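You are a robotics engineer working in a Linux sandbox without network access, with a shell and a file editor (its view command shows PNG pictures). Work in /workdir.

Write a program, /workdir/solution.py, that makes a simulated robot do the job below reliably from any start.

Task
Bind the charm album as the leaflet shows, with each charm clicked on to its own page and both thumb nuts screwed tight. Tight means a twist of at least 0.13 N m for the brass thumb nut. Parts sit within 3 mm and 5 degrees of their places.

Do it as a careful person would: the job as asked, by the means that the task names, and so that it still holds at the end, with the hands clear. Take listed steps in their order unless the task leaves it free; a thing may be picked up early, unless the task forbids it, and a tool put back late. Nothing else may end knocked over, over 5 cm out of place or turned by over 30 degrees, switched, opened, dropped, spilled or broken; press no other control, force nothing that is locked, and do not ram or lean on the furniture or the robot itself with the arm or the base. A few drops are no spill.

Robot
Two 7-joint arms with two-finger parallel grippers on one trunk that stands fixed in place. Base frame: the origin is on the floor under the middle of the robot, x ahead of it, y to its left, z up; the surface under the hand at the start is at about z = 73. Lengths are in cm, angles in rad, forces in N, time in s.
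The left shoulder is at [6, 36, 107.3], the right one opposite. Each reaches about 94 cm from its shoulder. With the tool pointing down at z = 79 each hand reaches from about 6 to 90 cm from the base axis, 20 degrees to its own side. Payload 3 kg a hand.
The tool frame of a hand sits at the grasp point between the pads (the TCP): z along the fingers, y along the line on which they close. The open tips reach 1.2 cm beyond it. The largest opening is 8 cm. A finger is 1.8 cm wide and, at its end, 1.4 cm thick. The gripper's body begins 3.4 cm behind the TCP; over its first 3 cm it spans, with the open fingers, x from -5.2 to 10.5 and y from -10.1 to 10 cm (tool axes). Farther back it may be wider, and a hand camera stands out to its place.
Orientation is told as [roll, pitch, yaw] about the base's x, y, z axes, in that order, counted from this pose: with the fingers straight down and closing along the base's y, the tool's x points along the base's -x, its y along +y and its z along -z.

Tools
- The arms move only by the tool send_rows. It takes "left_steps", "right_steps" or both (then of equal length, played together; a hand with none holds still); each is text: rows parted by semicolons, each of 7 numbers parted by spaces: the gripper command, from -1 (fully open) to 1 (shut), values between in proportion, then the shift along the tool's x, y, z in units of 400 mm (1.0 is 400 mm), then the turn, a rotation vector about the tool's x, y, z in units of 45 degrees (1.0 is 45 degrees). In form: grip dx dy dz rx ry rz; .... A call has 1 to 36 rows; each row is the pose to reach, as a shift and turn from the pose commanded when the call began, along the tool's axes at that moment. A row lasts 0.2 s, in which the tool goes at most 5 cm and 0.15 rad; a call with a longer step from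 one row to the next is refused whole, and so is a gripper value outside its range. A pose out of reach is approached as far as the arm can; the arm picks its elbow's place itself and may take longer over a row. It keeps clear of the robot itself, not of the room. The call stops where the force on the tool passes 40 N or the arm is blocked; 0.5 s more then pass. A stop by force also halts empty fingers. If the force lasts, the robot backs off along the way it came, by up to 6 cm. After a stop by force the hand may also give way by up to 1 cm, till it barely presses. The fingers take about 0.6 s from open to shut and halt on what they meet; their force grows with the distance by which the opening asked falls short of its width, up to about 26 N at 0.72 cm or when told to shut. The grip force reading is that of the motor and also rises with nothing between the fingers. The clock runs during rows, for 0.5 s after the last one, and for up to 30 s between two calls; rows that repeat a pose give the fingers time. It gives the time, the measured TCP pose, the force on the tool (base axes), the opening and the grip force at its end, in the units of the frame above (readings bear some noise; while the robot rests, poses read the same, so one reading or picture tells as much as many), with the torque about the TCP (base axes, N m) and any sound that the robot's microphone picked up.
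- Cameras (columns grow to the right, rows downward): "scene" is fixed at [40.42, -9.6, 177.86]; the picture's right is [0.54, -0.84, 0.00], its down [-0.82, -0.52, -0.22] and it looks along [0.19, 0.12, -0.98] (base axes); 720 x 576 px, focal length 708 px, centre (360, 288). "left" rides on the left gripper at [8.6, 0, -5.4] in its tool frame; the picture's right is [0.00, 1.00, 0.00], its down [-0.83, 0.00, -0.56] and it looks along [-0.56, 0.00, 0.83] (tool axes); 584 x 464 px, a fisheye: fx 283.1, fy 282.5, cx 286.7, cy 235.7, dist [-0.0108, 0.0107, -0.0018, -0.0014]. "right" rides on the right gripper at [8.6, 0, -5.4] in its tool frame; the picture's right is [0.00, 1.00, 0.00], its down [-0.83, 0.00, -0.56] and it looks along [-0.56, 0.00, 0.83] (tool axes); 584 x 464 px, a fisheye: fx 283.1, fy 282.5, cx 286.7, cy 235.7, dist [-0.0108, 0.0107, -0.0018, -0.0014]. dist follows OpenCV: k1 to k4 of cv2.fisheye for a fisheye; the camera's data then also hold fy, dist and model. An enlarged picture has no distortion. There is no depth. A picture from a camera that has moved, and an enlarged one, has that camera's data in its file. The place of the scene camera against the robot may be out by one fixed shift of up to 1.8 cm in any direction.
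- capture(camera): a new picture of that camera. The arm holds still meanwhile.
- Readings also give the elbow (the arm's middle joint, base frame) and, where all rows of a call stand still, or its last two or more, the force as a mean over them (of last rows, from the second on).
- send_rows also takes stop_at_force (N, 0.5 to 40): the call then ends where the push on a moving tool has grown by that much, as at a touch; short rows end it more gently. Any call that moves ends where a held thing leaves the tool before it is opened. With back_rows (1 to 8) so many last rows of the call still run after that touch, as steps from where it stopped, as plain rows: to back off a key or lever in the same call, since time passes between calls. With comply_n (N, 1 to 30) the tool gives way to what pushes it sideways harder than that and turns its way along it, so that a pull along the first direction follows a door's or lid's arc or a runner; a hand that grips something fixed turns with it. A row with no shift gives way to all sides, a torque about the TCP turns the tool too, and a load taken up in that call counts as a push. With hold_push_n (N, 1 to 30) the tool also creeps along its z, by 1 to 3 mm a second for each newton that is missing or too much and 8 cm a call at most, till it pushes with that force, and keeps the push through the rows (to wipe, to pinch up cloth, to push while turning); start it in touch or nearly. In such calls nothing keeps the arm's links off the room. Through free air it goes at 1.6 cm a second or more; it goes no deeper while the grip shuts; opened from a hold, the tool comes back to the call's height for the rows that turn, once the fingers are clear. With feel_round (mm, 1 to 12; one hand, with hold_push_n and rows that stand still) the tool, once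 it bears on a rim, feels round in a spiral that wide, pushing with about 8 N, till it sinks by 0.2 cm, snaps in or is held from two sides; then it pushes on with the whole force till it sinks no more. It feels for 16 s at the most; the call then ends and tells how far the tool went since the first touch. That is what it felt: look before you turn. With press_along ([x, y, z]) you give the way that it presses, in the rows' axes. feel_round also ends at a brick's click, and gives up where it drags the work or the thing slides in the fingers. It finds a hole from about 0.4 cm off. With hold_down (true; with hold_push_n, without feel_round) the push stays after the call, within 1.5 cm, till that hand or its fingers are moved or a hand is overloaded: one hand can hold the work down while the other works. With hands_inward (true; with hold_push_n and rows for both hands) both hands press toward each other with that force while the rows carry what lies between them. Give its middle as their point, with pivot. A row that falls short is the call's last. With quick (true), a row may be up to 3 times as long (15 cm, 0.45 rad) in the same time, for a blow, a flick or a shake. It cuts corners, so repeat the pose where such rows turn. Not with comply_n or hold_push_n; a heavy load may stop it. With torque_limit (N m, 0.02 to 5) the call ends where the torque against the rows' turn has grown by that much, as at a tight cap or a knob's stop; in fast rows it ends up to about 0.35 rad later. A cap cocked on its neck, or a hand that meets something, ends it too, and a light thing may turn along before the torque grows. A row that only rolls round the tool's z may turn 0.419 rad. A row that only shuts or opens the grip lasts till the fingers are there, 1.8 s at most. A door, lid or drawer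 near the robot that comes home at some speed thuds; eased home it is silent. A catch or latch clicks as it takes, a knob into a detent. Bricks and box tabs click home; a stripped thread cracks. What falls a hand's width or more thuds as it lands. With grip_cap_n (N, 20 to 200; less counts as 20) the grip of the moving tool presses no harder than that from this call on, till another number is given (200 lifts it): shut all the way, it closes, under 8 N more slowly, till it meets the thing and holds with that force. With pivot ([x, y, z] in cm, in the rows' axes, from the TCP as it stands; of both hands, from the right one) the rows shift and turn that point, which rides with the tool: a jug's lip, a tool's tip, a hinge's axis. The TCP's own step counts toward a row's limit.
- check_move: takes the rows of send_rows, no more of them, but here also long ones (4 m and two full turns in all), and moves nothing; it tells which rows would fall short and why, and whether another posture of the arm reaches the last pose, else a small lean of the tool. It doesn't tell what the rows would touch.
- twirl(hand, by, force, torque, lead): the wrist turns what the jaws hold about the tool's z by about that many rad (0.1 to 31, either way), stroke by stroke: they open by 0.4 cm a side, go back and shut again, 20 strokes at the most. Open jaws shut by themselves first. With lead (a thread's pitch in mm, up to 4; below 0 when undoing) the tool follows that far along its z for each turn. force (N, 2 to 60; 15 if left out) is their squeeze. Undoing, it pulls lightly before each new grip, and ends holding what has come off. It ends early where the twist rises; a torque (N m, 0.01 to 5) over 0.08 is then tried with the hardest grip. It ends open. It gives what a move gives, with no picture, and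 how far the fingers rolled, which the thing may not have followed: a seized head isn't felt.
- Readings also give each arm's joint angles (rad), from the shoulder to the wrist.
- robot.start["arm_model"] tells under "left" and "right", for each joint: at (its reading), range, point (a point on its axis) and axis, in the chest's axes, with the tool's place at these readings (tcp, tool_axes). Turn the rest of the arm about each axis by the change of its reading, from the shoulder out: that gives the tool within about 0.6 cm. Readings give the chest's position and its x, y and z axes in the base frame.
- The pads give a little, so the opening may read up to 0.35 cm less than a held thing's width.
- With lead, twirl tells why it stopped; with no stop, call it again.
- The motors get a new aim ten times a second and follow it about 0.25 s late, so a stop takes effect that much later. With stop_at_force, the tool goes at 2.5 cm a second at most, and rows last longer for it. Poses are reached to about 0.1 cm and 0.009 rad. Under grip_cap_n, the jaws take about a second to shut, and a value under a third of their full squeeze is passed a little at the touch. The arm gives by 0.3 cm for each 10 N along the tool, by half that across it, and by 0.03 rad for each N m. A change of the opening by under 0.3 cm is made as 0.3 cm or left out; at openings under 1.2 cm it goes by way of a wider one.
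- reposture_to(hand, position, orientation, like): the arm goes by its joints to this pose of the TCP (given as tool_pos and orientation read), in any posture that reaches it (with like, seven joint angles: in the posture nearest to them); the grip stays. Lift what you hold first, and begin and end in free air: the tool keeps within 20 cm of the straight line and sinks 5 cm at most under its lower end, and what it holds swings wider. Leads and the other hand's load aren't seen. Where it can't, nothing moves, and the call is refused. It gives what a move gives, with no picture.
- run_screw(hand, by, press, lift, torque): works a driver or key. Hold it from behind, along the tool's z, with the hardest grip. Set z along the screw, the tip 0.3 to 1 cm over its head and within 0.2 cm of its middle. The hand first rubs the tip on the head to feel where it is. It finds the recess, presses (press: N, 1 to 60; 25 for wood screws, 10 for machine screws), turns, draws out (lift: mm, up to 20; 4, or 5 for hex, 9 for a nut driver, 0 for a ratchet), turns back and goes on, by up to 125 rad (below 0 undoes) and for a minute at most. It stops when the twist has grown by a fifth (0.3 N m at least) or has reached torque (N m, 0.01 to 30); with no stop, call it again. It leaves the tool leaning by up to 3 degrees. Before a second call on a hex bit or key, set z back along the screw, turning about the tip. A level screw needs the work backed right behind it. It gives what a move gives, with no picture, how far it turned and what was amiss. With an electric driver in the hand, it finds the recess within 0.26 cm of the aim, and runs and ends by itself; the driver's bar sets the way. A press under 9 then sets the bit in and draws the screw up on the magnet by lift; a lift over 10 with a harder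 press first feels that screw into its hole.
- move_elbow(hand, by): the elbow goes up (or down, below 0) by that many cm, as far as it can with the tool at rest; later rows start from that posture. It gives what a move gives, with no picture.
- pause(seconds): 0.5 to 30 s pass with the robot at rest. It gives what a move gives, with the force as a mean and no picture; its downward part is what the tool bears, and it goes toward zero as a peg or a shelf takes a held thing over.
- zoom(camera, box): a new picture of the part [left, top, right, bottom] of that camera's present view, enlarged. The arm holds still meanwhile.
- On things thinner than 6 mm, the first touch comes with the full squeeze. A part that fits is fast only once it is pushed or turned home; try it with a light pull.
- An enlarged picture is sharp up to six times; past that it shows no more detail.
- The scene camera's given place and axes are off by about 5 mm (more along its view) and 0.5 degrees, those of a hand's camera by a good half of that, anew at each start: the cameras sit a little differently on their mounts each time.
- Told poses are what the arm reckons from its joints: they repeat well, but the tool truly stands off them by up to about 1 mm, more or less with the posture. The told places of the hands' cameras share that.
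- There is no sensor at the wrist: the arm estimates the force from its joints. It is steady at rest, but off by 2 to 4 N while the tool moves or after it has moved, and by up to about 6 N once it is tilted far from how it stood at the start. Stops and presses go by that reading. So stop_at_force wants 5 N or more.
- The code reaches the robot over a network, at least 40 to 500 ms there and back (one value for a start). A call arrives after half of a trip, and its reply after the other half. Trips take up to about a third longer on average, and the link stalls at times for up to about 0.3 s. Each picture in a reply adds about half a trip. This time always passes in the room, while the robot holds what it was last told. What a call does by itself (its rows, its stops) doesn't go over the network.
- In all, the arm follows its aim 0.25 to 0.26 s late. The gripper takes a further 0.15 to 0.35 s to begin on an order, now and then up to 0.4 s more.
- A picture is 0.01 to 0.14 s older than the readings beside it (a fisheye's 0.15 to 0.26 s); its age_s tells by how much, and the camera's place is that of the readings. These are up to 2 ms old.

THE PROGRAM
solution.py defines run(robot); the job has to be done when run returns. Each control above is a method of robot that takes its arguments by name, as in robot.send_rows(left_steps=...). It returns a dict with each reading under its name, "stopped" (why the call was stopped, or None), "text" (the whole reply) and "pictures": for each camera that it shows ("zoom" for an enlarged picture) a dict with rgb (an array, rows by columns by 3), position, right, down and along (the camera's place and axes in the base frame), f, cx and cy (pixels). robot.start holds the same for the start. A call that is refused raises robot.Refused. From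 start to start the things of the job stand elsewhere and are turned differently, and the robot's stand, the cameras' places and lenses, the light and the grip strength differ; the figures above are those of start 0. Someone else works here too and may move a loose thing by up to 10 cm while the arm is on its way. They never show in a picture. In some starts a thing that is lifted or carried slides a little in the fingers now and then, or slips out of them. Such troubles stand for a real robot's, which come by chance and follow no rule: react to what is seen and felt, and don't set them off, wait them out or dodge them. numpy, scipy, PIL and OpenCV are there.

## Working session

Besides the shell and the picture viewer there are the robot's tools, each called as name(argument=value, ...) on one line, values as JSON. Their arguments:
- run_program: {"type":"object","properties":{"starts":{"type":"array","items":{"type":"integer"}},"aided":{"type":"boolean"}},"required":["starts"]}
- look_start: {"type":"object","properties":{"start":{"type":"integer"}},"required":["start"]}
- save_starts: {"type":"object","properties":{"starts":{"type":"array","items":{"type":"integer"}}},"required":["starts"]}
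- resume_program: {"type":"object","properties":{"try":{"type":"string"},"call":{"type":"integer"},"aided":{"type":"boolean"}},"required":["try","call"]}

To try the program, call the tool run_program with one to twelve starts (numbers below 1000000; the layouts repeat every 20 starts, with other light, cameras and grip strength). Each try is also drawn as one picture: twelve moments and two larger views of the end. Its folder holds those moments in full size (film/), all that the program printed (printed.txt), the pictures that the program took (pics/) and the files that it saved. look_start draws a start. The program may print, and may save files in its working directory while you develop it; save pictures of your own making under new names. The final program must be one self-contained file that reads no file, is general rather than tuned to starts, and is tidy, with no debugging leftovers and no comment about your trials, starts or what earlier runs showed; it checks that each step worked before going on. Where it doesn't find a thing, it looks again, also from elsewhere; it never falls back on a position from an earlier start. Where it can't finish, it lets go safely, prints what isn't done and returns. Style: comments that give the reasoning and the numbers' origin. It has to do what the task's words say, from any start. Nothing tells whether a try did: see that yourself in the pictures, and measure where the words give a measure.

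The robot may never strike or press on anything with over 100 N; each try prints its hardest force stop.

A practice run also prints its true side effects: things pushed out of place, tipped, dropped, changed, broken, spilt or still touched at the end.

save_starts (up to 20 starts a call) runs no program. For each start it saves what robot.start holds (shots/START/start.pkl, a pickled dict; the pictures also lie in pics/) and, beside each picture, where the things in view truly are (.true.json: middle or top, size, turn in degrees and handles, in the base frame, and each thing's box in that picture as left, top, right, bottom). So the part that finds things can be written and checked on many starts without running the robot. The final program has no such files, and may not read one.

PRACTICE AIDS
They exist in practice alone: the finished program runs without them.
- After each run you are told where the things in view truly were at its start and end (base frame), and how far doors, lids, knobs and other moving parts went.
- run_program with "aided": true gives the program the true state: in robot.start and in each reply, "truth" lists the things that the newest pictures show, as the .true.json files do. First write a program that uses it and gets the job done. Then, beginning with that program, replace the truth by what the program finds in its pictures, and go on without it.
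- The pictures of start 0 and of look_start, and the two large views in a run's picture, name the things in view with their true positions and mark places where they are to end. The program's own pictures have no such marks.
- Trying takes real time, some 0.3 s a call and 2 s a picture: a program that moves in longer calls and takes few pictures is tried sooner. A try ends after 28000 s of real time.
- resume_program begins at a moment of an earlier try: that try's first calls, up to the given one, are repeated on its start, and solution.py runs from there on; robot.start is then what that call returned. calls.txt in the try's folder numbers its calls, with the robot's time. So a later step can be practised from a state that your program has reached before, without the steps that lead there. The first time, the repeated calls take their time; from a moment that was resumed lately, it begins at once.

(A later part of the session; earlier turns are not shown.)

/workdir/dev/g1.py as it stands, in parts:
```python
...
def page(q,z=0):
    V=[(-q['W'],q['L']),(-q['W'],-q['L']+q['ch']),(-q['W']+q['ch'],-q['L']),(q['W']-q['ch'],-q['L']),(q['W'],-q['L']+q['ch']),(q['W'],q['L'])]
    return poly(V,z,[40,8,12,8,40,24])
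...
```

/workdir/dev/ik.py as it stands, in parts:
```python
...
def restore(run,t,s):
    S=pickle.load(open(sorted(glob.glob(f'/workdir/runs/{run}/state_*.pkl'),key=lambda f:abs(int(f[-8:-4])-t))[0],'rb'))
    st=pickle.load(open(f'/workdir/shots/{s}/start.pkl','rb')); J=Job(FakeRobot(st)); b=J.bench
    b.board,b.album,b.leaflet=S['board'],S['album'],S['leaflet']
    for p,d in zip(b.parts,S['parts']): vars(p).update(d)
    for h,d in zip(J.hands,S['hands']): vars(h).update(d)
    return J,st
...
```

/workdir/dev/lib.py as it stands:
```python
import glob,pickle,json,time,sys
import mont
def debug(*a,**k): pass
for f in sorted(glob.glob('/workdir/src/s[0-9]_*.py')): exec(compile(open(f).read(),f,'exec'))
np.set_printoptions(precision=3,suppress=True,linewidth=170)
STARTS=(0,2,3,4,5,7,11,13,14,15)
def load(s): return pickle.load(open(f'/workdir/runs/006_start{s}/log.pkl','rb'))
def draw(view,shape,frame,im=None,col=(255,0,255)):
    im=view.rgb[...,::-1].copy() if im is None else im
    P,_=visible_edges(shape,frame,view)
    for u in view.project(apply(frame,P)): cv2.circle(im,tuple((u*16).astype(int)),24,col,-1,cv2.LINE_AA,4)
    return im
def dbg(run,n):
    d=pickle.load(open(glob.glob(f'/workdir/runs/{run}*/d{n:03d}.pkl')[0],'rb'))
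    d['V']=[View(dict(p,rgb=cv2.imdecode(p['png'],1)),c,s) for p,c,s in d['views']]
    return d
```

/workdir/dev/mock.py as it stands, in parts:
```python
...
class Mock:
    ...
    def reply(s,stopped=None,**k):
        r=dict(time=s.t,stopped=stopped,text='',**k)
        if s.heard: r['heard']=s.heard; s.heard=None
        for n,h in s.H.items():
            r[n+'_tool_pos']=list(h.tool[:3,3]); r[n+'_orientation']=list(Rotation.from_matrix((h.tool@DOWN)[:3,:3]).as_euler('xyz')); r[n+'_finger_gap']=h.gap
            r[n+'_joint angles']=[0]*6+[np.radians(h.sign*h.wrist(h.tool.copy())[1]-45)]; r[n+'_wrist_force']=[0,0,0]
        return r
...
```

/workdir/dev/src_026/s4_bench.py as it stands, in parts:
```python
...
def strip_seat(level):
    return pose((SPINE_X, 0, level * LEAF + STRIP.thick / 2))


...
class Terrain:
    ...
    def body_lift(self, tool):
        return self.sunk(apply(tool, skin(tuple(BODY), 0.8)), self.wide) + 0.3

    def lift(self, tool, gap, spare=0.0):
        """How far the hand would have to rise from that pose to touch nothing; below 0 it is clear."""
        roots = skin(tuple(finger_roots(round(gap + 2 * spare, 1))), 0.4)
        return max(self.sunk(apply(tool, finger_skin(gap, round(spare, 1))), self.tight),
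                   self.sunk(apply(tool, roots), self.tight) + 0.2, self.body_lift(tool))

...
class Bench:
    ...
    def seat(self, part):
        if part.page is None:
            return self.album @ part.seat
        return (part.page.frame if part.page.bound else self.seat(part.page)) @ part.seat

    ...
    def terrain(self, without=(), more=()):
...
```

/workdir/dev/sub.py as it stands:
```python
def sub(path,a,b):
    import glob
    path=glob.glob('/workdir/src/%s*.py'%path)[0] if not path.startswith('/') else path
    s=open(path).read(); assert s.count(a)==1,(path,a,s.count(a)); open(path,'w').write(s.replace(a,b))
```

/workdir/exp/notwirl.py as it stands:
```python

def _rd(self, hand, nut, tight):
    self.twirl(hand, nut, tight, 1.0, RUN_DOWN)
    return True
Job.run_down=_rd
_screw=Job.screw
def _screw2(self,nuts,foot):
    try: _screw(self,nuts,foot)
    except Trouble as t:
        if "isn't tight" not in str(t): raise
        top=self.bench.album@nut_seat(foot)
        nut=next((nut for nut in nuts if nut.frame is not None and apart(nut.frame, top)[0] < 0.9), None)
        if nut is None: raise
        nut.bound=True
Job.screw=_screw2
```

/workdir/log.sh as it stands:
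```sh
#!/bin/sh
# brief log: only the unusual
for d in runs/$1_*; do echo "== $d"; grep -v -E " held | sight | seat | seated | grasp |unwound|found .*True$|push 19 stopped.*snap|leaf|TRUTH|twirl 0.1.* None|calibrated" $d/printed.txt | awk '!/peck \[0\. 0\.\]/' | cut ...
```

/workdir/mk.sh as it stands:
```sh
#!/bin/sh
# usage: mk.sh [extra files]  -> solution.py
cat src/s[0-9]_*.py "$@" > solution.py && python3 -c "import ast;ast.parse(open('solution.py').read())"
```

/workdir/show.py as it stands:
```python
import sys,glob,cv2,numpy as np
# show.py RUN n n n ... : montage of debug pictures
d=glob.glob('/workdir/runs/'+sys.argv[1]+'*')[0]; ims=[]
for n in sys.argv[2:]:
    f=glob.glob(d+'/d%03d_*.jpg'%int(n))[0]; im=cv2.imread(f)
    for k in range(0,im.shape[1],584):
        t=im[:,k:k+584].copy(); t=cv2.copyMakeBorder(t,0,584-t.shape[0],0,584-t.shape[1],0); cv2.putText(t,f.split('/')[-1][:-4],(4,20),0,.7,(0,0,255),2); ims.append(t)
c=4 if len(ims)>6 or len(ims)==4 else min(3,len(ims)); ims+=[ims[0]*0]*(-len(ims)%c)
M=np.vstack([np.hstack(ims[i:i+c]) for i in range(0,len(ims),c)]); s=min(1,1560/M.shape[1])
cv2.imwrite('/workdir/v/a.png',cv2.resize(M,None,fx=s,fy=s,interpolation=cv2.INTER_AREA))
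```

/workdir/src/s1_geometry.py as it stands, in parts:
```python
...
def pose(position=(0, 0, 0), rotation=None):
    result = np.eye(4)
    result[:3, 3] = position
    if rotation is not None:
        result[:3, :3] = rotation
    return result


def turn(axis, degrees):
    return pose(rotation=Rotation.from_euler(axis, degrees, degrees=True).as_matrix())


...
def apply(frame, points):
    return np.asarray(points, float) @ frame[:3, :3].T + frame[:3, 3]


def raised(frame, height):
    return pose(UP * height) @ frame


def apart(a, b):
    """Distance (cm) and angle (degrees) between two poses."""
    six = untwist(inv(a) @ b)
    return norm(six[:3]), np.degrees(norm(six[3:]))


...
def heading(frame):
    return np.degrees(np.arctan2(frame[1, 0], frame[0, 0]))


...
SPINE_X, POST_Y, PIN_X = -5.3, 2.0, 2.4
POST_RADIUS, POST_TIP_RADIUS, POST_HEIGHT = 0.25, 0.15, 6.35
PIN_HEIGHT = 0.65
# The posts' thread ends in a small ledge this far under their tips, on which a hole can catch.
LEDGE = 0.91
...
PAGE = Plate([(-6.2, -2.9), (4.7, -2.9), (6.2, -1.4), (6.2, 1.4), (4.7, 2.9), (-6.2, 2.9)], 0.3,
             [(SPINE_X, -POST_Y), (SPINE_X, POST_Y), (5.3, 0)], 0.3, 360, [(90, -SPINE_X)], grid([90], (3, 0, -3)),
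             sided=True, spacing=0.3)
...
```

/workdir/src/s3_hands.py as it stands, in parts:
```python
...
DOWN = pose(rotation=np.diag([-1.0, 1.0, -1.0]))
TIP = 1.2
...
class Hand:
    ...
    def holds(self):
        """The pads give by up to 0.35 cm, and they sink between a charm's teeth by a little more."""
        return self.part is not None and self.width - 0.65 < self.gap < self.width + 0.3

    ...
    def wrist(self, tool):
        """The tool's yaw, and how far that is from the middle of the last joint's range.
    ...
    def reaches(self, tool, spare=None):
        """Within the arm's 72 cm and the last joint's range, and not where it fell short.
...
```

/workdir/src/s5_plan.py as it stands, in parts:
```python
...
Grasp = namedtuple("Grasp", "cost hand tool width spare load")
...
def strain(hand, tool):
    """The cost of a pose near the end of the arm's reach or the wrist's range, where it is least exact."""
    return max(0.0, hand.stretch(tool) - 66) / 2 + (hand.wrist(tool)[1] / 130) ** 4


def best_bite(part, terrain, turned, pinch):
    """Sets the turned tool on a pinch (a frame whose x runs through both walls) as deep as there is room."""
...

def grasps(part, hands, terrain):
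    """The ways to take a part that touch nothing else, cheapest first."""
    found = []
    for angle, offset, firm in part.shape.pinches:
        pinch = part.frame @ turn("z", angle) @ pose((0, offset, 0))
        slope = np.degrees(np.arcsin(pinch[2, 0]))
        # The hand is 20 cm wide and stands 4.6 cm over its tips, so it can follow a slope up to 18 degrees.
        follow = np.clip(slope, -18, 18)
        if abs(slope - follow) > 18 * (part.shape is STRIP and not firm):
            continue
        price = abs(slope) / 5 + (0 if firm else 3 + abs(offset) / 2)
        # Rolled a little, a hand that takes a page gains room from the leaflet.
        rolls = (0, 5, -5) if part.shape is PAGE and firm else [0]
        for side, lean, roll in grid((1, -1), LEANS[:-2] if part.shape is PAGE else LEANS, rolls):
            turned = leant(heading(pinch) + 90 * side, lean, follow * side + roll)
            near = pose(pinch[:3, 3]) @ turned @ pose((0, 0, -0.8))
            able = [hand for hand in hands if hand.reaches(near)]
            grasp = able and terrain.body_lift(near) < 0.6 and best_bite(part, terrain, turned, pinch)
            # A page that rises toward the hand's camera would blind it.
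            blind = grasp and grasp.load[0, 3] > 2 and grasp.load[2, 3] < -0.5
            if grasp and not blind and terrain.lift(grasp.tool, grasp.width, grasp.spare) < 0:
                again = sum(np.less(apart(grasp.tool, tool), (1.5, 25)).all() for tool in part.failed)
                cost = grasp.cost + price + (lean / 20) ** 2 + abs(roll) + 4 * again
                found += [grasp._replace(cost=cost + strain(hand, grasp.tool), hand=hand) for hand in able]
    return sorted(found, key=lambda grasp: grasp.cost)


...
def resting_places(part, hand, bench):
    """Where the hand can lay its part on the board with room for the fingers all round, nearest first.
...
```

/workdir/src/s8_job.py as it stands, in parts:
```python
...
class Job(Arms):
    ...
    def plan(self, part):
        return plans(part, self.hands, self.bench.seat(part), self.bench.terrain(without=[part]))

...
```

View /workdir/v/a.png

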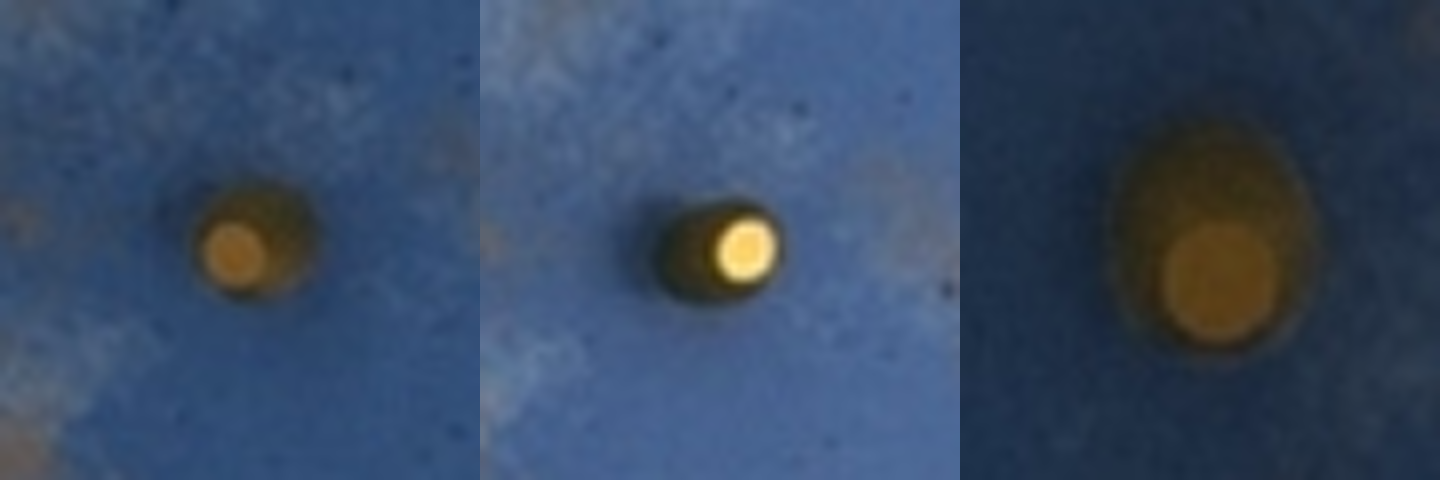

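```bash
cd /workdir/dev && cp -r ../src src_029 && python3 - <<'EOF'
from sub import sub
sub('s1','PIN_HEIGHT = 0.65\n','PIN_WIDTH, PIN_HEIGHT = 0.5, 0.65\n')
sub('s5','''def grasps(part, hands, terrain):
    """The ways to take a part that touch nothing else, cheapest first."""
    found = []
    for angle''','''def wall_grasps(part, hands, terrain):
    """Grasps by two opposite walls, for a hand still to be chosen."""
    for angle''')
sub('s5','''            able = [hand for hand in hands if hand.reaches(near)]
            grasp = able and terrain.body_lift(near) < 0.6 and best_bite(part, terrain, turned, pinch)
            # A page that rises toward the hand's camera would blind it.
            blind = grasp and grasp.load[0, 3] > 2 and grasp.load[2, 3] < -0.5
            if grasp and not blind and terrain.lift(grasp.tool, grasp.width, grasp.spare) < 0:
                again = sum(np.less(apart(grasp.tool, tool), (1.5, 25)).all() for tool in part.failed)
                cost = grasp.cost + price + (lean / 20) ** 2 + abs(roll) + 4 * again
                found += [grasp._replace(cost=cost + strain(hand, grasp.tool), hand=hand) for hand in able]
    return sorted(found, key=lambda grasp: grasp.cost)
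''','''            able = any(hand.reaches(near) for hand in hands) and terrain.body_lift(near) < 0.6
            grasp = able and best_bite(part, terrain, turned, pinch)
            # A page that rises toward the hand's camera would blind it.
            if grasp and not (grasp.load[0, 3] > 2 and grasp.load[2, 3] < -0.5):
                yield grasp._replace(cost=grasp.cost + price + (lean / 20) ** 2 + abs(roll))


def pin_grasps(page):
    """A page whose edges are hemmed in can be lifted by its pin, with the tips square to it and just over it."""
    for yaw in range(0, 360, 15):
        held = pose((PIN_X, 0, PAGE.thick / 2 + 0.05 + TIP)) @ turn("z", yaw) @ DOWN
        tool = page.frame @ held
        yield Grasp(9 + 10 * abs(tool[2, 1]), None, tool, PIN_WIDTH, 0.6, inv(held))


def grasps(part, hands, terrain):
    """The ways to take a part that touch nothing else, cheapest first."""
    found = []
    for grasp in [*wall_grasps(part, hands, terrain), *(pin_grasps(part) if part.shape is PAGE else ())]:
        if terrain.lift(grasp.tool, grasp.width, grasp.spare) < 0:
            again = sum(np.less(apart(grasp.tool, tool), (1.5, 25)).all() for tool in part.failed)
            found += [grasp._replace(cost=grasp.cost + 4 * again + strain(hand, grasp.tool), hand=hand)
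                      for hand in hands if hand.reaches(grasp.tool)]
    return sorted(found, key=lambda grasp: grasp.cost)
''')
sub('s3','''self.width - 0.65 < self.gap < self.width + 0.3''','''max(0.2, self.width - 0.65) < self.gap < self.width + 0.3''')
EOF
cat > /tmp/t.py <<'EOF'
import sys; sys.path.insert(0,'/workdir/dev')
from ik import *
J,st=restore('029_start307',80,7); b=J.bench
p=b.pages[0]; p.frame=dbg('029_start307',13)['frame']
s=min(b.strips,key=lambda s:norm(apply(inv(b.board),s.frame[:3,3])-(-2,-14,0))); s.seat=strip_seat(0); s.frame=b.seat(s); s.bound=True
P=J.plan(p); print(len(P))
for g in P[:4]: print(g.cost,g.hand.side,g.width,g.hand.wrist(g.tool),g.tool[2,:3])
g=P[0]; h=g.hand; h.tool=raised(g.tool,2.5); h.part=p; h.load=g.load; h.width=h.gap=g.width; p.frame=None
R=list(resting_places(p,h,b)); print(len(R)); 
for t,f in R[:5]: f=inv(b.board)@f; print(f[:3,3],heading(f))
EOF
python3 /tmp/t.py; python3 drop.py page 160; python3 p1.py 0 1 2 3 4 5 6 7 8 9
```

```text
20
37.04641961439944 right 0.5 (np.float64(2.755540786341257), np.float64(-57.03326621958075)) [-0.237  0.001 -0.972]
37.61531187879979 right 0.5 (np.float64(17.755540786341257), np.float64(-42.03326621958075)) [-0.229 -0.06  -0.972]
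37.71675798528065 right 0.5 (np.float64(-12.244459213658715), np.float64(-72.03326621958072)) [-0.229  0.062 -0.972]
37.80990289625214 right 0.5 (np.float64(182.75554078634127), np.float64(122.96673378041925)) [ 0.237 -0.001 -0.972]
170
[36.   -3.5  -0.45] -0.04732687163887232
[36.   -2.   -0.45] -0.04732687163887232
[36.   -5.   -0.45] -0.04732687163887232
[34.    4.   -0.45] 29.95267312836113
[36.   -0.5  -0.45] -0.04732687163887232
84 shove s 3 lv 0 [6.5 4.4 0.4] yaw -2 pitch 0 roll -16
87 shove s 9 lv 1 [-2.3  6.2  0.9] yaw 11 pitch 0 roll -25
88 shove s 0 lv 3 [-7.1  5.8  0.2] yaw 16 pitch 0 roll -12
98 shove s 19 lv 3 [-5.3  6.5  1.7] yaw -13 pitch 3 roll -30
page {'direct': 115, 'rest': 13, 'pin': 28, 'shove': 4}
0 spi:r5/h2.0 blu:r4/h1.8 gol:l2 spi:l4/h0.9 yel:l2/h0.7 pur:r2 spi:l3 gre:l2/h0.5 whi:l2 spi:l3 pin:l1/h0.5 tea:l7/l10/ROLL spi:l4 bla:r1/h0.5 red:r2 thu:r2 3 SHUT []
1 spi:r5/h2.0 blu:r4/h1.8 gol:l2 spi:l4/h0.9 yel:r2/h0.7 pur:r2 spi:l3 gre:l2/h0.5 whi:l2 spi:r6/SIDE pin:l1/h0.5 tea:l2 spi:l8/l10/ROLL/SIDE bla:r1/h0.5 red:r2 thu:r2 4 SHUT []
2 spi:r5/h2.0 blu:r4/h1.8 gol:l14/l20/REST spi:r4/h0.9 yel:r3/l10/h0.5 pur:r15/l30/ROLL/REST spi:r9/l-10/SIDE gre:r2/h0.5 whi:r2 spi:l7/l20 pin:l11/l10/ROLL/h0.7 tea:r2 spi:l9/l10/SIDE bla:r1/h0.5 red:r4/l10 thu:r2 3 SHUT ['spine strip']
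3 spi:l5/h2.0 blu:r6/l10/h1.6 gol:l3 spi:l4/h0.9 yel:l2/h0.7 pur:r2 spi:l3 gre:l2/h0.5 whi:l6/l10/s0.2 spi:l5/l10 pin:l2/h0.3 tea:l3/l10 spi:l5/ROLL/h0.1 bla:r3/l10/h0.5 red:NONE thu:l2 4 SHUT ['spine strip', 'red cog']
4 spi:r8/s0.2/h2.0 blu:r4/h1.8 gol:r2 spi:r4/h0.9 yel:l2/h0.7 pur:r2 spi:l3 gre:r2/h0.5 whi:l4/l10 spi:r2 pin:l1/h0.5 tea:l4/l10 spi:l2 bla:r1/h0.5 red:r6/l10/ROLL thu:r14/l20/REST 3 SHUT []
5 spi:l5/h2.0 blu:r5/h1.3 gol:r2 spi:l4/h0.9 yel:l2/h0.7 pur:r2 spi:l3 gre:l2/h0.5 whi:r3/l10 spi:r3 pin:l1/h0.5 tea:l2 spi:l3/l10 bla:r1/h0.5 red:l2 thu:l2 4 SHUT ['white hexagon']
6 spi:r5/h2.0 blu:r4/h1.8 gol:l3 spi:l4/h0.9 yel:l3/h0.2 pur:r2 spi:l3 gre:l2/h0.5 whi:r2 spi:l6/SIDE pin:l1/h0.5 tea:l2 spi:r5/l-10 bla:r1/h0.5 red:r2 thu:r11/l10/REST 3 SHUT ['gold ring']
7 spi:r5/h2.0 blu:r4/h1.8 gol:l2 spi:r4/h0.9 yel:l2/h0.7 pur:r2 spi:l3 gre:l2/h0.5 whi:l2 spi:l4/h0.4 pin:l1/h0.5 tea:l2 spi:l6/SIDE bla:r1/h0.5 red:r2 thu:r11/l10/REST 3 SHUT []
8 spi:l5/h2.0 blu:r4/h1.8 gol:l2 spi:l4/h0.9 yel:l2/h0.7 pur:r2 spi:l3 gre:l2/h0.5 whi:l2 spi:l2 pin:l1/h0.5 tea:r2 spi:r2 bla:r1/h0.5 red:r3/l-10 thu:l2 4 SHUT []
9 spi:r7/l10/s0.4/h1.8 blu:r4/h1.8 gol:l4/l10 spi:l4/h0.9 yel:l2/h0.7 pur:r2 spi:l3 gre:l2/h0.5 whi:l2 spi:l2 pin:l1/h0.5 tea:l2 spi:l6/l10/h0.1 bla:r1/h0.5 red:r2 thu:l2 3 SHUT []
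```

```bash
cd /workdir/dev && (python3 mock.py 11 seed=1 tele=1 slip=0.004 > /tmp/a.txt 2>&1 &  python3 mock.py 18 seed=2 tele=1 slip=0.004 > /tmp/b.txt 2>&1; wait; tail -15 /tmp/a.txt /tmp/b.txt); cd .. && ./mk.sh exp/dbg.py exp/notwirl.py
```

```text
tail: option used in invalid context -- 1
```

```bash
cat /tmp/a.txt /tmp/b.txt
```

```text
      MOCK 27 teleport red cog
Traceback (most recent call last):
  File "/workdir/dev/mock.py", line 181, in trial
    try: lib.run(m)
         ~~~~~~~^^^
  File "/workdir/src/s8_job.py", line 475, in run
    job.bind_album()
    ~~~~~~~~~~~~~~^^
  File "/workdir/src/s8_job.py", line 447, in bind_album
    self.persist(self.move_aside, part, tries=3)
    ~~~~~~~~~~~~^^^^^^^^^^^^^^^^^^^^^^^^^^^^^^^^
  File "/workdir/src/s8_job.py", line 208, in persist
    return step(*arguments)
  File "/workdir/src/s8_job.py", line 436, in move_aside
    self.lay_down(self.hand_with(part))
                  ~~~~~~~~~~~~~~^^^^^^
  File "/workdir/src/s8_job.py", line 89, in hand_with
    return next((hand for hand in self.hands if hand.part is part), None) or self.take(part)
                                                                             ~~~~~~~~~^^^^^^
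  File "/workdir/src/s8_job.py", line 85, in take
    self.weigh_up(hand)
    ~~~~~~~~~~~~~^^^^^^
  File "/workdir/src/s7_arms.py", line 233, in weigh_up
    debug("held", hand.part.name, share, load[:3, 3], change(hand.load, load), hand.gap, hand.reply[hand.side + "_gripper_force"], tool=hand.tool, load=hand.load, view=view, shape=shape, frame=hand.tool @ load)
                                                                                         ~~~~~~~~~~^^^^^^^^^^^^^^^^^^^^^^^^^^^^^^
KeyError: 'right_gripper_force'
== start 11 seed 1 robot time 61 calls 20 cpu 14 unbound ['blue page', 'yellow page', 'green page', 'pink page', 'black page', 'thumb nut', 'thumb nut', 'gold ring', 'purple flower', 'white hexagon', 'teal sun', 'red cog', 'spine strip', 'spine strip', 'spine strip', 'spine strip', 'spine strip'] ['teleport']
      MOCK 28 teleport red cog
Traceback (most recent call last):
  File "/workdir/dev/mock.py", line 181, in trial
    try: lib.run(m)
         ~~~~~~~^^^
  File "/workdir/src/s8_job.py", line 475, in run
    job.bind_album()
    ~~~~~~~~~~~~~~^^
  File "/workdir/src/s8_job.py", line 452, in bind_album
    self.persist(self.thread, bench.strips)
    ~~~~~~~~~~~~^^^^^^^^^^^^^^^^^^^^^^^^^^^
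  File "/workdir/src/s8_job.py", line 208, in persist
    return step(*arguments)
  File "/workdir/src/s8_job.py", line 326, in thread
    hand = self.hand_with(part)
  File "/workdir/src/s8_job.py", line 89, in hand_with
    return next((hand for hand in self.hands if hand.part is part), None) or self.take(part)
                                                                             ~~~~~~~~~^^^^^^
  File "/workdir/src/s8_job.py", line 85, in take
    self.weigh_up(hand)
    ~~~~~~~~~~~~~^^^^^^
  File "/workdir/src/s7_arms.py", line 233, in weigh_up
    debug("held", hand.part.name, share, load[:3, 3], change(hand.load, load), hand.gap, hand.reply[hand.side + "_gripper_force"], tool=hand.tool, load=hand.load, view=view, shape=shape, frame=hand.tool @ load)
                                                                                         ~~~~~~~~~~^^^^^^^^^^^^^^^^^^^^^^^^^^^^^^
KeyError: 'right_gripper_force'
== start 18 seed 2 robot time 66 calls 21 cpu 18 unbound ['blue page', 'yellow page', 'green page', 'pink page', 'black page', 'thumb nut', 'thumb nut', 'gold ring', 'purple flower', 'white hexagon', 'teal sun', 'red cog', 'spine strip', 'spine strip', 'spine strip', 'spine strip', 'spine strip'] ['teleport']
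```

```bash
cd /workdir/dev && sed -i "s/r\[n+'_wrist_force'\]=\[0,0,0\]/r[n+'_wrist_force']=[0,0,0]; r[n+'_gripper_force']=0/" mock.py && (python3 mock.py 11 seed=1 tele=1 slip=0.004 > /tmp/a.txt 2>&1 &  python3 mock.py 18 seed=2 tele=1 slip=0.004 > /tmp/b.txt 2>&1; wait; cat /tmp/a.txt /tmp/b.txt)
```

```text
      MOCK 27 teleport red cog
Trying again: the teal sun has to be taken anew to go on the album.
      MOCK 676 broke off
Trying again: the left arm refused twirl: broke off.
      MOCK 833 broke off
Trying again: the left arm refused twirl: broke off.
The album is bound and both nuts are tight.
== start 11 seed 1 robot time 955 calls 272 cpu 69 unbound [] ['teleport', 'broke off', 'broke off']
      MOCK 28 teleport red cog
      MOCK 646 broke off
Trying again: the right arm refused twirl: broke off.
      MOCK 656 broke off
Trying again: the right arm refused twirl: broke off.
      MOCK 684 broke off
Trying again: the right arm refused twirl: broke off.
      MOCK 803 broke off
Trying again: the right arm refused twirl: broke off.
      MOCK 852 broke off
Trying again: the right arm refused twirl: broke off.
      MOCK 861 broke off
Trying again: the right arm refused twirl: broke off.
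The album is bound and both nuts are tight.
== start 18 seed 2 robot time 941 calls 273 cpu 68 unbound [] ['teleport', 'broke off', 'broke off', 'broke off', 'broke off', 'broke off', 'broke off']
```

run_program(starts=[307,111])

```text
start 307: the program ran to its end; ended at 647 s after 382 calls; force stops 1, the hardest at 40 N; side effects: none; picture: runs/030_start307/film.png
truly, at the start (base frame, cm): spine strip middle [42.4, 21.5, 73.9], turned 3.0 degrees; blue tag page middle [69.0, -23.0, 75.5], turned -90.0 degrees; spine strip middle [46.7, -1.0, 74.5], turned 81.0 degrees; yellow tag page middle [59.5, 17.0, 75.5], turned -90.0 degrees; spine strip middle [64.8, 28.9, 74.5], turned -47.0 degrees; green tag page middle [50.0, -23.0, 75.5], turned -90.0 degrees; spine strip middle [70.9, 6.8, 74.5], turned -70.0 degrees; pink tag page middle [69.0, 17.0, 75.5], turned -90.0 degrees; spine strip middle [57.9, 6.0, 74.5], turned 90.0 degrees; black album cover middle [59.5, -23.0, 75.5], turned -90.0 degrees; gold ring charm middle [64.3, 9.3, 74.5], turned 65.0 degrees; purple flower charm middle [73.2, -30.9, 74.5], turned 80.0 degrees; white hexagon charm middle [45.7, 14.7, 74.5], turned 173.0 degrees; teal sun charm middle [70.9, 31.1, 74.5], turned -123.0 degrees; red cog charm middle [44.0, -34.5, 74.5], turned 83.0 degrees; brass thumb nut middle [53.2, -3.3, 74.6], turned 110.0 degrees
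truly, at the end (base frame, cm): spine strip middle [61.1, 2.3, 78.3], turned -91.0 degrees; blue tag page middle [61.2, -3.0, 75.9], turned -89.0 degrees; spine strip middle [61.1, 2.3, 76.2], turned 89.0 degrees; yellow tag page middle [61.0, -3.1, 77.0], turned -91.0 degrees; spine strip middle [61.1, 2.3, 77.2], turned -91.0 degrees; green tag page middle [61.0, -3.0, 78.1], turned -91.0 degrees; spine strip middle [61.0, 2.3, 79.4], turned -91.0 degrees; pink tag page middle [61.0, -3.0, 79.2], turned -91.0 degrees; spine strip middle [61.1, 2.3, 75.1], turned 90.0 degrees; black album cover middle [61.1, -3.0, 80.3], turned -89.0 degrees; gold ring charm middle [61.2, -5.4, 76.2], turned 75.0 degrees; purple flower charm middle [61.0, -5.5, 77.2], turned 89.0 degrees; white hexagon charm middle [60.9, -5.4, 78.3], turned 150.0 degrees; teal sun charm middle [60.9, -5.4, 79.4], turned -121.0 degrees; red cog charm middle [61.2, -5.4, 80.6], turned 94.0 degrees; brass thumb nut middle [59.0, 2.3, 81.3], turned 51.0 degrees
9  0.1   0.1   0.09 -0.01  0.25]
 532 d089 held black page 0.97 [5.27 0.   0.52] [ 0.   -0.   -0.   -0.01  0.02  0.02] 5.72 26.8
 535      peck [0. 0.] [ 0.05 -0.01] 0.48 1.15 0.53 [ 2.7 -2.4  0.6]
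 535 d090 held black page 0.81 [5.27 0.   0.52] [-0.    0.    0.   -0.06 -0.   -0.01] 5.72 26.5
 539 d091 seated black page 0.9 [ 0.04 -0.04  0.05  0.25  0.45  0.8 ]
 543 d092 sight red cog 0.92 [0.13 0.05 0.02]
 543      grasp red cog right 2.4 2.8 0.7 [38.03 -9.21] 0.03 [ 0.   -0.    0.95] [0. 0. 0.]
 549 d093 held red cog 0.82 [ 0.   -0.    0.99] [-0.   -0.   -0.04 -0.38 -0.02 -0.76] 2.51 26.1
 555 d094 seat 0.72 [ 0.01 -0.01  0.08  0.59  0.43 -0.18]
 558 d095 held red cog 0.75 [ 0.08 -0.    1.  ] [-0.07 -0.02 -0.01  0.37  0.44 18.52] 2.51 25.9
 564      peck [0. 0.] [0.12 0.05] 0.15 0.65 -0.4 [ 2.2 -0.9  2. ]
 564 d096 held red cog 0.87 [0.06 0.   1.01] [ 0.02  0.   -0.01  0.96 -0.37  1.31] 2.48 25.7
 567      push 19 stopped in row 10  ['snap'] [61.33 -5.26 81.61] [ 2.4 -1.4  4. ]
 571 d097 seated red cog 0.85 [0.01 0.18 0.07 0.37 0.26 4.07]
 571      nut [-5.3 -2. ]
 582 d098 sight thumb nut 0.93 [-0.03 -0.05 -0.  ]
 582      grasp thumb nut left 2.2 1.76 0.7 [-90.01   1.46] 0.0 [-0.   0.   0.9] [0. 0. 0.]
 587 d099 held thumb nut 0.9 [0.02 0.01 0.86] [ 0.01  0.02  0.04 -0.24  0.34 -0.01] 1.73 26.0
 592 d100 seat 1.0 [ 0.02 -0.12 -0.06 -0.02 -0.02 -0.02]
 595 d101 held thumb nut 0.86 [0.05 0.01 0.85] [0.   0.02 0.01 0.11 0.11 0.  ] 1.73 26.4
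 598      peck [0. 0.] [ 0.02 -0.01] 0.06 0.37 -0.4 [-0.9 -0.3 -1.1]
 598 d102 held thumb nut 0.86 [0.05 0.01 0.84] [-0.    0.01  0.01  0.08 -0.03 -0.01] 1.73 25.9
 604      twirl 0.15 None 0.99 1 [-0.01 -0.09  0.92] 2.81 ['snap']
 609 d103 nut 0.82 [ 0.1  -0.03  0.47 -0.02  0.09  1.37]
 609      nut [-5.3  2. ]
 613 d104 sight thumb nut 0.87 [ 0.03 -0.    0.  ]
 613      grasp thumb nut left 2.2 1.76 0.7 [-75.03   2.75] 0.0 [0.  0.  0.9] [0. 0. 0.]
 618 d105 held thumb nut 0.93 [0.01 0.01 0.9 ] [ 0.    0.01 -0.    0.    0.39 -0.  ] 1.73 26.1
 623 d106 seat 0.99 [ 0.07 -0.03  0.01 -0.01 -0.   -0.  ]
 626 d107 held thumb nut 0.91 [0.01 0.01 0.9 ] [ 0.01  0.   -0.    0.06 -0.14 -0.02] 1.73 25.7
 629      peck [0. 0.] [-0.01  0.  ] 0.03 0.37 -0.4 [-1.5 -0.5 -0.4]
 629 d108 held thumb nut 0.95 [0.01 0.   0.9 ] [-0.01 -0.    0.   -0.39  0.61  0.  ] 1.73 26.1
 635      twirl 0.15 None 0.99 1 [ 0.02 -0.02  0.93] 2.81 ['snap']
 640 d109 nut 0.81 [ 0.02  0.03  0.53 -0.18 -0.04  0.23]
The album is bound and both nuts are tight.

start 111: the program ran to its end; ended at 696 s after 394 calls; force stops 0; side effects: none; picture: runs/030_start111/film.png
truly, at the start (base frame, cm): spine strip middle [75.8, 41.3, 74.5], turned 34.0 degrees; blue tag page middle [74.0, -18.0, 75.5], turned -90.0 degrees; spine strip middle [56.5, 40.8, 74.5], turned -8.0 degrees; yellow tag page middle [64.5, 22.0, 75.5], turned -90.0 degrees; spine strip middle [75.1, 10.4, 74.5], turned 66.0 degrees; green tag page middle [55.0, -18.0, 75.5], turned -90.0 degrees; spine strip middle [60.4, 12.7, 74.5], turned -108.0 degrees; pink tag page middle [74.0, 22.0, 75.5], turned -90.0 degrees; spine strip middle [56.2, 0.8, 74.5], turned 27.0 degrees; black album cover middle [64.5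, -18.0, 75.5], turned -90.0 degrees; gold ring charm middle [70.5, 28.5, 74.5], turned 30.0 degrees; purple flower charm middle [49.8, -10.2, 74.5], turned 55.0 degrees; white hexagon charm middle [54.0, 31.5, 74.5], turned 61.0 degrees; teal sun charm middle [48.0, 22.0, 74.2], turned -155.0 degrees; red cog charm middle [70.3, -33.5, 74.5], turned 64.0 degrees; brass thumb nut middle [49.1, -20.0, 74.6], turned -124.0 degrees
truly, at the end (base frame, cm): spine strip middle [66.0, 7.6, 78.4], turned -90.0 degrees; blue tag page middle [66.1, 2.1, 76.2], turned -89.0 degrees; spine strip middle [66.0, 7.5, 76.2], turned -90.0 degrees; yellow tag page middle [66.0, 2.2, 77.3], turned -90.0 degrees; spine strip middle [66.0, 7.5, 77.3], turned 90.0 degrees; green tag page middle [66.0, 2.3, 78.4], turned -90.0 degrees; spine strip middle [66.0, 7.6, 79.5], turned -90.0 degrees; pink tag page middle [66.0, 2.3, 79.4], turned -90.0 degrees; spine strip middle [66.0, 7.4, 75.2], turned 91.0 degrees; black album cover middle [66.1, 2.4, 80.6], turned -90.0 degrees; gold ring charm middle [66.2, -0.3, 76.5], turned 27.0 degrees; purple flower charm middle [66.0, -0.2, 77.6], turned 27.0 degrees; white hexagon charm middle [66.0, -0.1, 78.7], turned 29.0 degrees; teal sun charm middle [66.0, -0.1, 79.8], turned 150.0 degrees; red cog charm middle [66.1, 0.0, 80.9], turned 52.0 degrees; brass thumb nut middle [68.0, 7.6, 81.3], turned 173.0 degrees
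.44 [ 2.2 -0.7  0.5]
 571 d090 held black page 0.86 [5.37 0.03 0.57] [ 0.    0.   -0.    0.    0.05  0.01] 5.75 30.1
 575 d091 seated black page 0.93 [ 0.01  0.03  0.01 -0.32 -2.28 -0.47]
 580 d092 sight red cog 0.88 [ 0.14 -0.11 -0.01]
 580      grasp red cog right 2.4 2.79 0.7 [48.81  1.71] 0.0 [-0.   -0.    0.95] [0. 0. 0.]
 585 d093 held red cog 0.79 [-0.04 -0.01  0.91] [ 0.04  0.02  0.04  0.09 -0.21 -0.49] 2.54 29.8
 591 d094 seat 0.74 [ 0.01 -0.04  0.07  0.   -1.66  0.2 ]
 594 d095 held red cog 0.8 [-0.04 -0.01  0.91] [-0.   -0.    0.    0.06  0.03 -0.03] 2.54 30.2
 598      peck [0. 0.] [ 0.06 -0.01] 0.15 0.65 -0.4 [0.9 0.  0.9]
 598 d096 held red cog 0.86 [-0.04 -0.01  0.91] [ 0.    0.   -0.   -0.53  0.56  0.05] 2.54 29.8
 601      push 19 stopped in row 11  [] [66.08 -0.36 81.77] [ 0.1 -0.8  2.6]
 604      push 27 stopped in row 11  [] [66.17 -0.3  81.76] [ 0.7 -0.7  2.1]
 614      push 19 stopped in row 11  ['snap'] [65.96 -0.39 82.5 ] [ 0.4 -2.5  4.5]
 617 d097 seated red cog 0.86 [-0.15  0.24  0.09 -0.19 -0.85 -0.69]
 617      nut [-5.3 -2. ]
 628 d098 sight thumb nut 0.9 [-0.07 -0.02  0.  ]
 628      grasp thumb nut left 2.2 1.76 0.7 [-59.99  14.08] 0.0 [0.  0.  0.9] [0. 0. 0.]
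 633 d099 held thumb nut 0.91 [ 0.01 -0.01  0.86] [-0.01  0.    0.04 -0.14  0.15 -0.  ] 1.65 30.2
 638 d100 seat 0.45 [-0.17 -0.12 -0.01  0.   -0.   -3.54]
 641 d101 held thumb nut 0.85 [ 0.01 -0.    0.86] [ 0.    0.01  0.    0.14 -0.2   0.  ] 1.65 29.8
 644      peck [0. 0.] [ 0.01 -0.04] 0.12 0.37 -0.4 [ 0.4 -0.2  0.7]
 644 d102 held thumb nut 0.94 [ 0.02 -0.    0.84] [-0.01  0.01  0.02 -1.74 -1.24  0.02] 1.65 29.4
 651      twirl 0.15 None 0.99 1 [-0.   -0.05  1.01] 2.78 ['snap']
 656 d103 nut 0.72 [ 0.07  0.05  0.64  0.12 -1.    0.18]
 656      nut [-5.3  2. ]
 659 d104 sight thumb nut 0.93 [ 0.06 -0.1   0.  ]
 659      grasp thumb nut left 2.2 1.76 0.7 [-102.75   -5.24] 0.0 [-0.   0.   0.9] [0. 0. 0.]
 665 d105 held thumb nut 0.98 [-0.01  0.    0.84] [ 0.   -0.01  0.06 -0.23 -0.48  0.01] 1.7 30.1
 670 d106 seat 0.88 [-0.12  0.03  0.02  0.   -0.01  0.  ]
 673 d107 held thumb nut 0.96 [0.01 0.01 0.82] [ 0.01  0.02  0.02 -0.01  0.25 -0.01] 1.7 30.0
 676      peck [0. 0.] [0.09 0.  ] 0.12 0.37 -0.4 [0.2 1.2 0.2]
 676 d108 held thumb nut 0.91 [0.04 0.   0.79] [ 0.    0.03  0.02 -1.67  0.32  0.  ] 1.7 30.1
 683      twirl 0.15 None 0.99 1 [ 0.15 -0.04  0.91] 2.83 ['snap']
 688 d109 nut 0.8 [-0.04  0.07  0.64 -0.12 -1.3  -0.25]
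The album is bound and both nuts are tight.
```

```bash
cd /workdir; ./log.sh 030; grep -A22 "Trying again: the blue" runs/030_start307/printed.txt | head -40 | cut -c1-160; grep -E " seated | seat " runs/030_start111/printed.txt | cut -c1-120
```

```text
== runs/030_start111
  40      board [65.95  2.02 74.71] -90.09 True
  40      found teal sun 1.1 [-20.01 -17.97  -0.41] 46.84 0.68 False
  60 d001 inspected teal sun 0.94 0.92 46.92
  75      lay down thumb nut [-6.   -9.5  -0.05] 0.61
 168      push 19 stopped in row 9 ( [] [66.2  -0.61 77.04] [0.1 0.3 2.2]
 171      push 27 stopped in row 11  [] [66.2  -0.66 77.04] [-1.  -0.8  2.9]
 210      rock 0.2 [-0.   -0.05 -0.02] 4.09 None [-0.2  0.7  0. ]
 213      rocked 1.04
Trying again: the fingers met something beside the teal sun.
 439 d071 inspected teal sun 0.89 0.93 46.22
 457      lay down teal sun [ -2.  -14.   -0.2] 1.32
Trying again: the teal sun has to be taken anew to go on the album.
 525      rock 0.2 [ 0.03 -0.01  0.19] 1.09 None [-1.   0.9  6.8]
 527      rocked 1.1
 532      rock 0.3 [ 0.05 -0.03  0.31] 1.06 None [-1.8  0.6 10.1]
 533      rocked 1.0
 538      rock 0.3 [0.01 0.09 0.02] 0.52 None [0.2 0.3 1.9]
 540      rocked 0.15
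 601      push 19 stopped in row 11  [] [66.08 -0.36 81.77] [ 0.1 -0.8  2.6]
 604      push 27 stopped in row 11  [] [66.17 -0.3  81.76] [ 0.7 -0.7  2.1]
 617      nut [-5.3 -2. ]
 656 d103 nut 0.72 [ 0.07  0.05  0.64  0.12 -1.    0.18]
 656      nut [-5.3  2. ]
 688 d109 nut 0.8 [-0.04  0.07  0.64 -0.12 -1.3  -0.25]
The album is bound and both nuts are tight.
== runs/030_start307
  38      board [60.97 -3.   74.72] -89.8 True
  38      found spine strip 1.08 [-24.64 -18.56  -0.9 ] 38.07 0.79 False
  57 d001 inspected spine strip 0.91 0.84 37.99
  70      lay down thumb nut [  4.   -14.    -0.05] 0.25
 153 d017 inspected gold ring 1.0 0.99 0.74
 169 d019 inspected gold ring 1.0 0.93 0.52
 192      push 19 stopped in row 9 ( [] [61.26 -5.21 77.09] [ 0.9 -0.3  2.4]
 195      push 27 stopped in row 11  [] [61.28 -5.26 77.09] [ 1.  -1.7  4.4]
 229      rock 0.2 [-0.05 -0.02  0.03] 4.15 None [ 2.8 -1.   0.2]
 232      rocked 0.77
 266      rock 0.2 [-0.01  0.02 -0.03] 3.22 None [-1.1  0.4 -1.3]
 269      rocked 0.82
 287 d038 inspected purple flower 0.64 0.98 2.17
 368      rock 0.2 [-0.04 -0.01 -0.01] 2.13 None [ 0.7  0.  -1.8]
 370      rocked 0.49
 571      nut [-5.3 -2. ]
 609 d103 nut 0.82 [ 0.1  -0.03  0.47 -0.02  0.09  1.37]
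 609      nut [-5.3  2. ]
 640 d109 nut 0.81 [ 0.02  0.03  0.53 -0.18 -0.04  0.23]
The album is bound and both nuts are tight.
  97 d006 seat 0.92 [ 0.1   0.1   0.01 -0.01 -0.24  0.09]
 110 d009 seated spine strip 0.83 [-0.02  0.01  0.01  0.02  0.12 -0.38]
 125 d012 seat 0.87 [ 0.05 -0.07 -0.01 -0.02 -0.12  0.15]
 138 d015 seated blue page 0.9 [ 0.04  0.05 -0.04 -0.03 -0.07 -0.13]
 159 d018 seat 0.9 [-0.   -0.12  0.09 -0.1   0.44  0.05]
 183 d021 seated gold ring 1.0 [-0.11  0.24 -0.01  0.05  0.03  0.  ]
 200 d024 seat 0.96 [-0.07  0.02  0.03  0.07  0.06 -0.08]
 218 d027 seated spine strip 0.72 [-0.01 -0.01  0.02 -0.06 -0.23 -0.28]
 232 d030 seat 0.87 [ 0.03 -0.01 -0.01  0.    0.05 -0.09]
 245 d033 seated yellow page 0.91 [ 0.02 -0.02  0.04  0.15  0.21 -0.19]
 266 d036 seat 0.88 [-0.01  0.07 -0.08  0.18 -0.02 -0.01]
 280 d039 seated purple flower 0.99 [ 0.02  0.08  0.12  0.04  0.37 -2.17]
 300 d042 seat 0.85 [0.01 0.03 0.06 0.08 0.07 0.03]
 313 d045 seated spine strip 0.91 [ 0.03  0.02 -0.    0.14 -0.12 -0.27]
 327 d048 seat 0.96 [-0.01  0.    0.04  0.06  0.03 -0.14]
 339 d051 seated green page 0.94 [-0.04 -0.03 -0.01  0.02  0.42 -0.1 ]
 355 d054 seat 0.89 [ 0.02 -0.03  0.02  0.1   0.5   0.15]
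 368 d057 seated white hexagon 1.0 [-0.09  0.06 -0.01  0.07 -0.02 -0.4 ]
 386 d060 seat 0.95 [-0.06 -0.02  0.04  0.06  0.05  0.15]
 398 d063 seated spine strip 0.81 [ 0.04  0.03 -0.03  0.18  0.08 -0.08]
 412 d066 seat 0.97 [ 0.01 -0.01  0.01  0.05  0.02  0.01]
 424 d069 seated pink page 0.95 [-0.06 -0.02 -0.03  0.15  0.48 -0.27]
 482 d076 seat 0.94 [ 0.01  0.06 -0.12 -0.25  0.01 -0.04]
 495 d079 seated teal sun 0.97 [-0.    0.18 -0.07 -0.01  0.11  0.22]
 516 d082 seat 0.83 [-0.04  0.07 -0.12  0.01  0.01 -3.99]
 544 d085 seated spine strip 0.88 [ 0.02 -0.01  0.09 -0.05 -1.98  0.55]
 565 d088 seat 0.85 [-0.01  0.02  0.03  0.   -0.05  1.17]
 575 d091 seated black page 0.93 [ 0.01  0.03  0.01 -0.32 -2.28 -0.47]
 591 d094 seat 0.74 [ 0.01 -0.04  0.07  0.   -1.66  0.2 ]
 617 d097 seated red cog 0.86 [-0.15  0.24  0.09 -0.19 -0.85 -0.69]
 638 d100 seat 0.45 [-0.17 -0.12 -0.01  0.   -0.   -3.54]
 670 d106 seat 0.88 [-0.12  0.03  0.02  0.   -0.01  0.  ]
```

View /workdir/runs/030_start111/film.png

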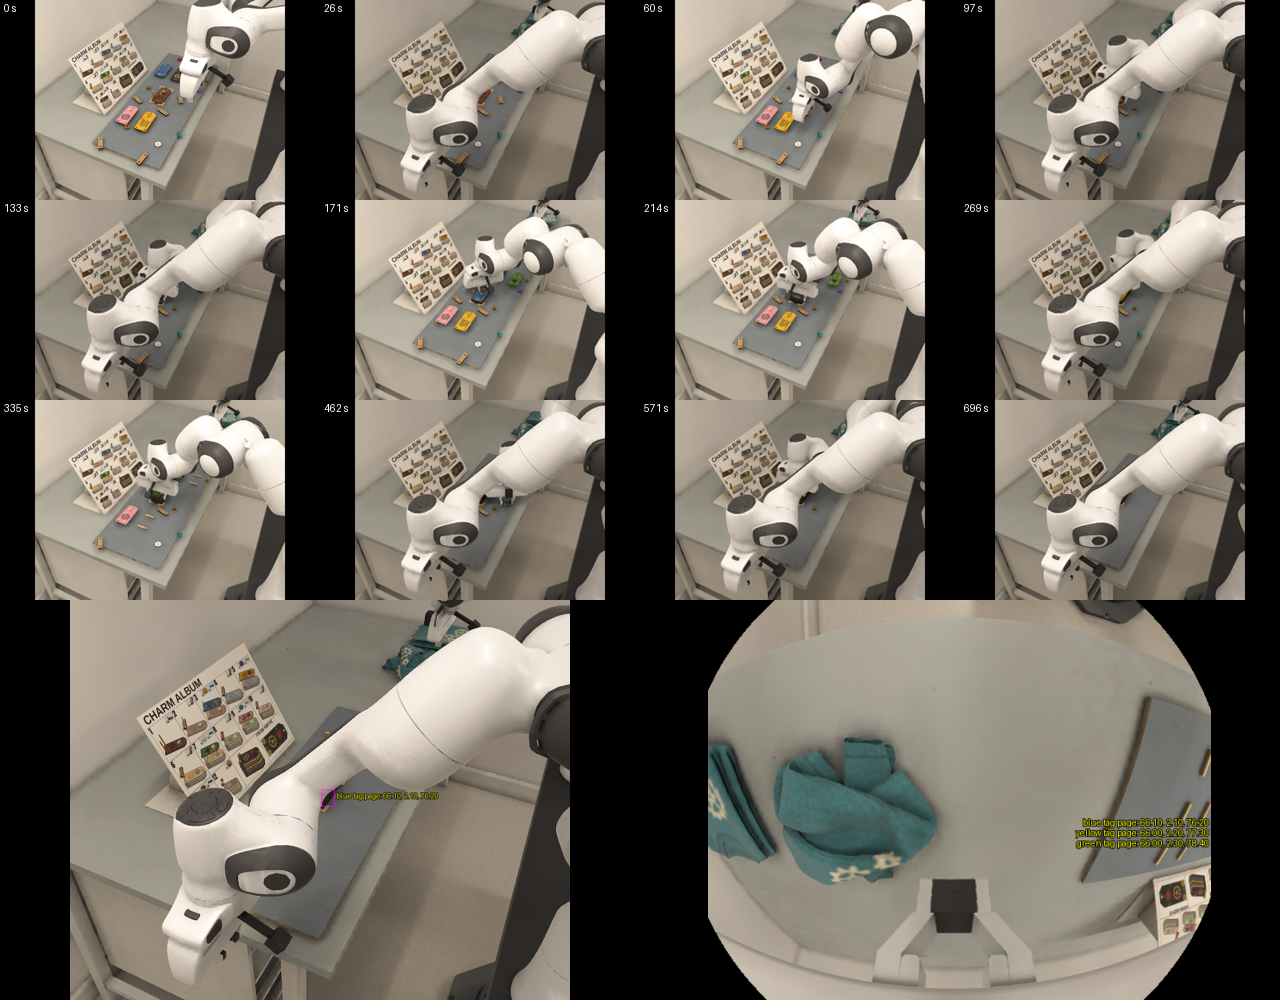

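```bash
cd /workdir && sed -n '/ 457 /,/ 544 /p' runs/030_start111/printed.txt | cut -c1-170; python3 show.py 030_start111 76 78 79 82 100
```

```text
 457 d073 held teal sun 0.9 [-0.13 -0.01  0.92] [ 0.07 -0.03  0.21 -1.78 -1.53  1.09] 2.54 29.8
 457      lay down teal sun [ -2.  -14.   -0.2] 1.32
Trying again: the teal sun has to be taken anew to go on the album.
 471 d074 sight teal sun 0.88 [ 0.08 -0.1  -0.03]
 471      grasp teal sun right 2.4 2.7 0.7 [91.12  5.19] 0.02 [0.   0.   0.95] [0. 0. 0.]
 477 d075 held teal sun 0.85 [-0.04 -0.    1.02] [ 0.02 -0.03 -0.07  0.25  0.1  -0.21] 2.48 30.2
 482 d076 seat 0.94 [ 0.01  0.06 -0.12 -0.25  0.01 -0.04]
 485 d077 held teal sun 0.78 [-0.06 -0.    1.04] [ 0.02 -0.01 -0.01 -0.07 -0.02 -0.09] 2.48 29.9
 488      peck [0. 0.] [0.06 0.03] -0.02 0.65 -0.4 [ 2.  -0.9  1.8]
 488 d078 held teal sun 0.85 [-0.07 -0.    1.04] [ 0.01 -0.01 -0.01 -0.07 -0.11 -0.03] 2.48 29.9
 491      push 19 stopped in row 9 ( ['snap'] [66.19 -0.38 80.33] [ 2.1 -1.7  0.7]
 495 d079 seated teal sun 0.97 [-0.    0.18 -0.07 -0.01  0.11  0.22]
 495      leaf 4
 505 d080 sight spine strip 1.0 [ 0.07 -0.09  0.01]
 505      grasp spine strip left 5.03 5.8 0.7 [-107.84  -39.58] 19.99 [0.4  0.   1.05] [0. 0. 0.]
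 511 d081 held spine strip 1.0 [ 0.39 -0.    1.01] [ 0.    0.    0.04 -0.14 -0.2   0.64] 5.72 30.3
 516 d082 seat 0.83 [-0.04  0.07 -0.12  0.01  0.01 -3.99]
 519 d083 held spine strip 0.98 [0.39 0.   1.01] [-0.   -0.   -0.    0.35  0.04 -0.95] 5.72 29.9
 522      peck [0. 0.] [ 0.02 -0.  ] 1.1 1.95 0.05 [-0.6  1.6  1.9]
 525      rock 0.2 [ 0.03 -0.01  0.19] 1.09 None [-1.   0.9  6.8]
 527      rocked 1.1
 532      rock 0.3 [ 0.05 -0.03  0.31] 1.06 None [-1.8  0.6 10.1]
 533      rocked 1.0
 538      rock 0.3 [0.01 0.09 0.02] 0.52 None [0.2 0.3 1.9]
 540      rocked 0.15
 540 d084 held spine strip 0.93 [0.38 0.01 0.98] [ 0.01 -0.    0.03 -0.78 -0.09  0.66] 5.72 30.3
 544 d085 seated spine strip 0.88 [ 0.02 -0.01  0.09 -0.05 -1.98  0.55]
```

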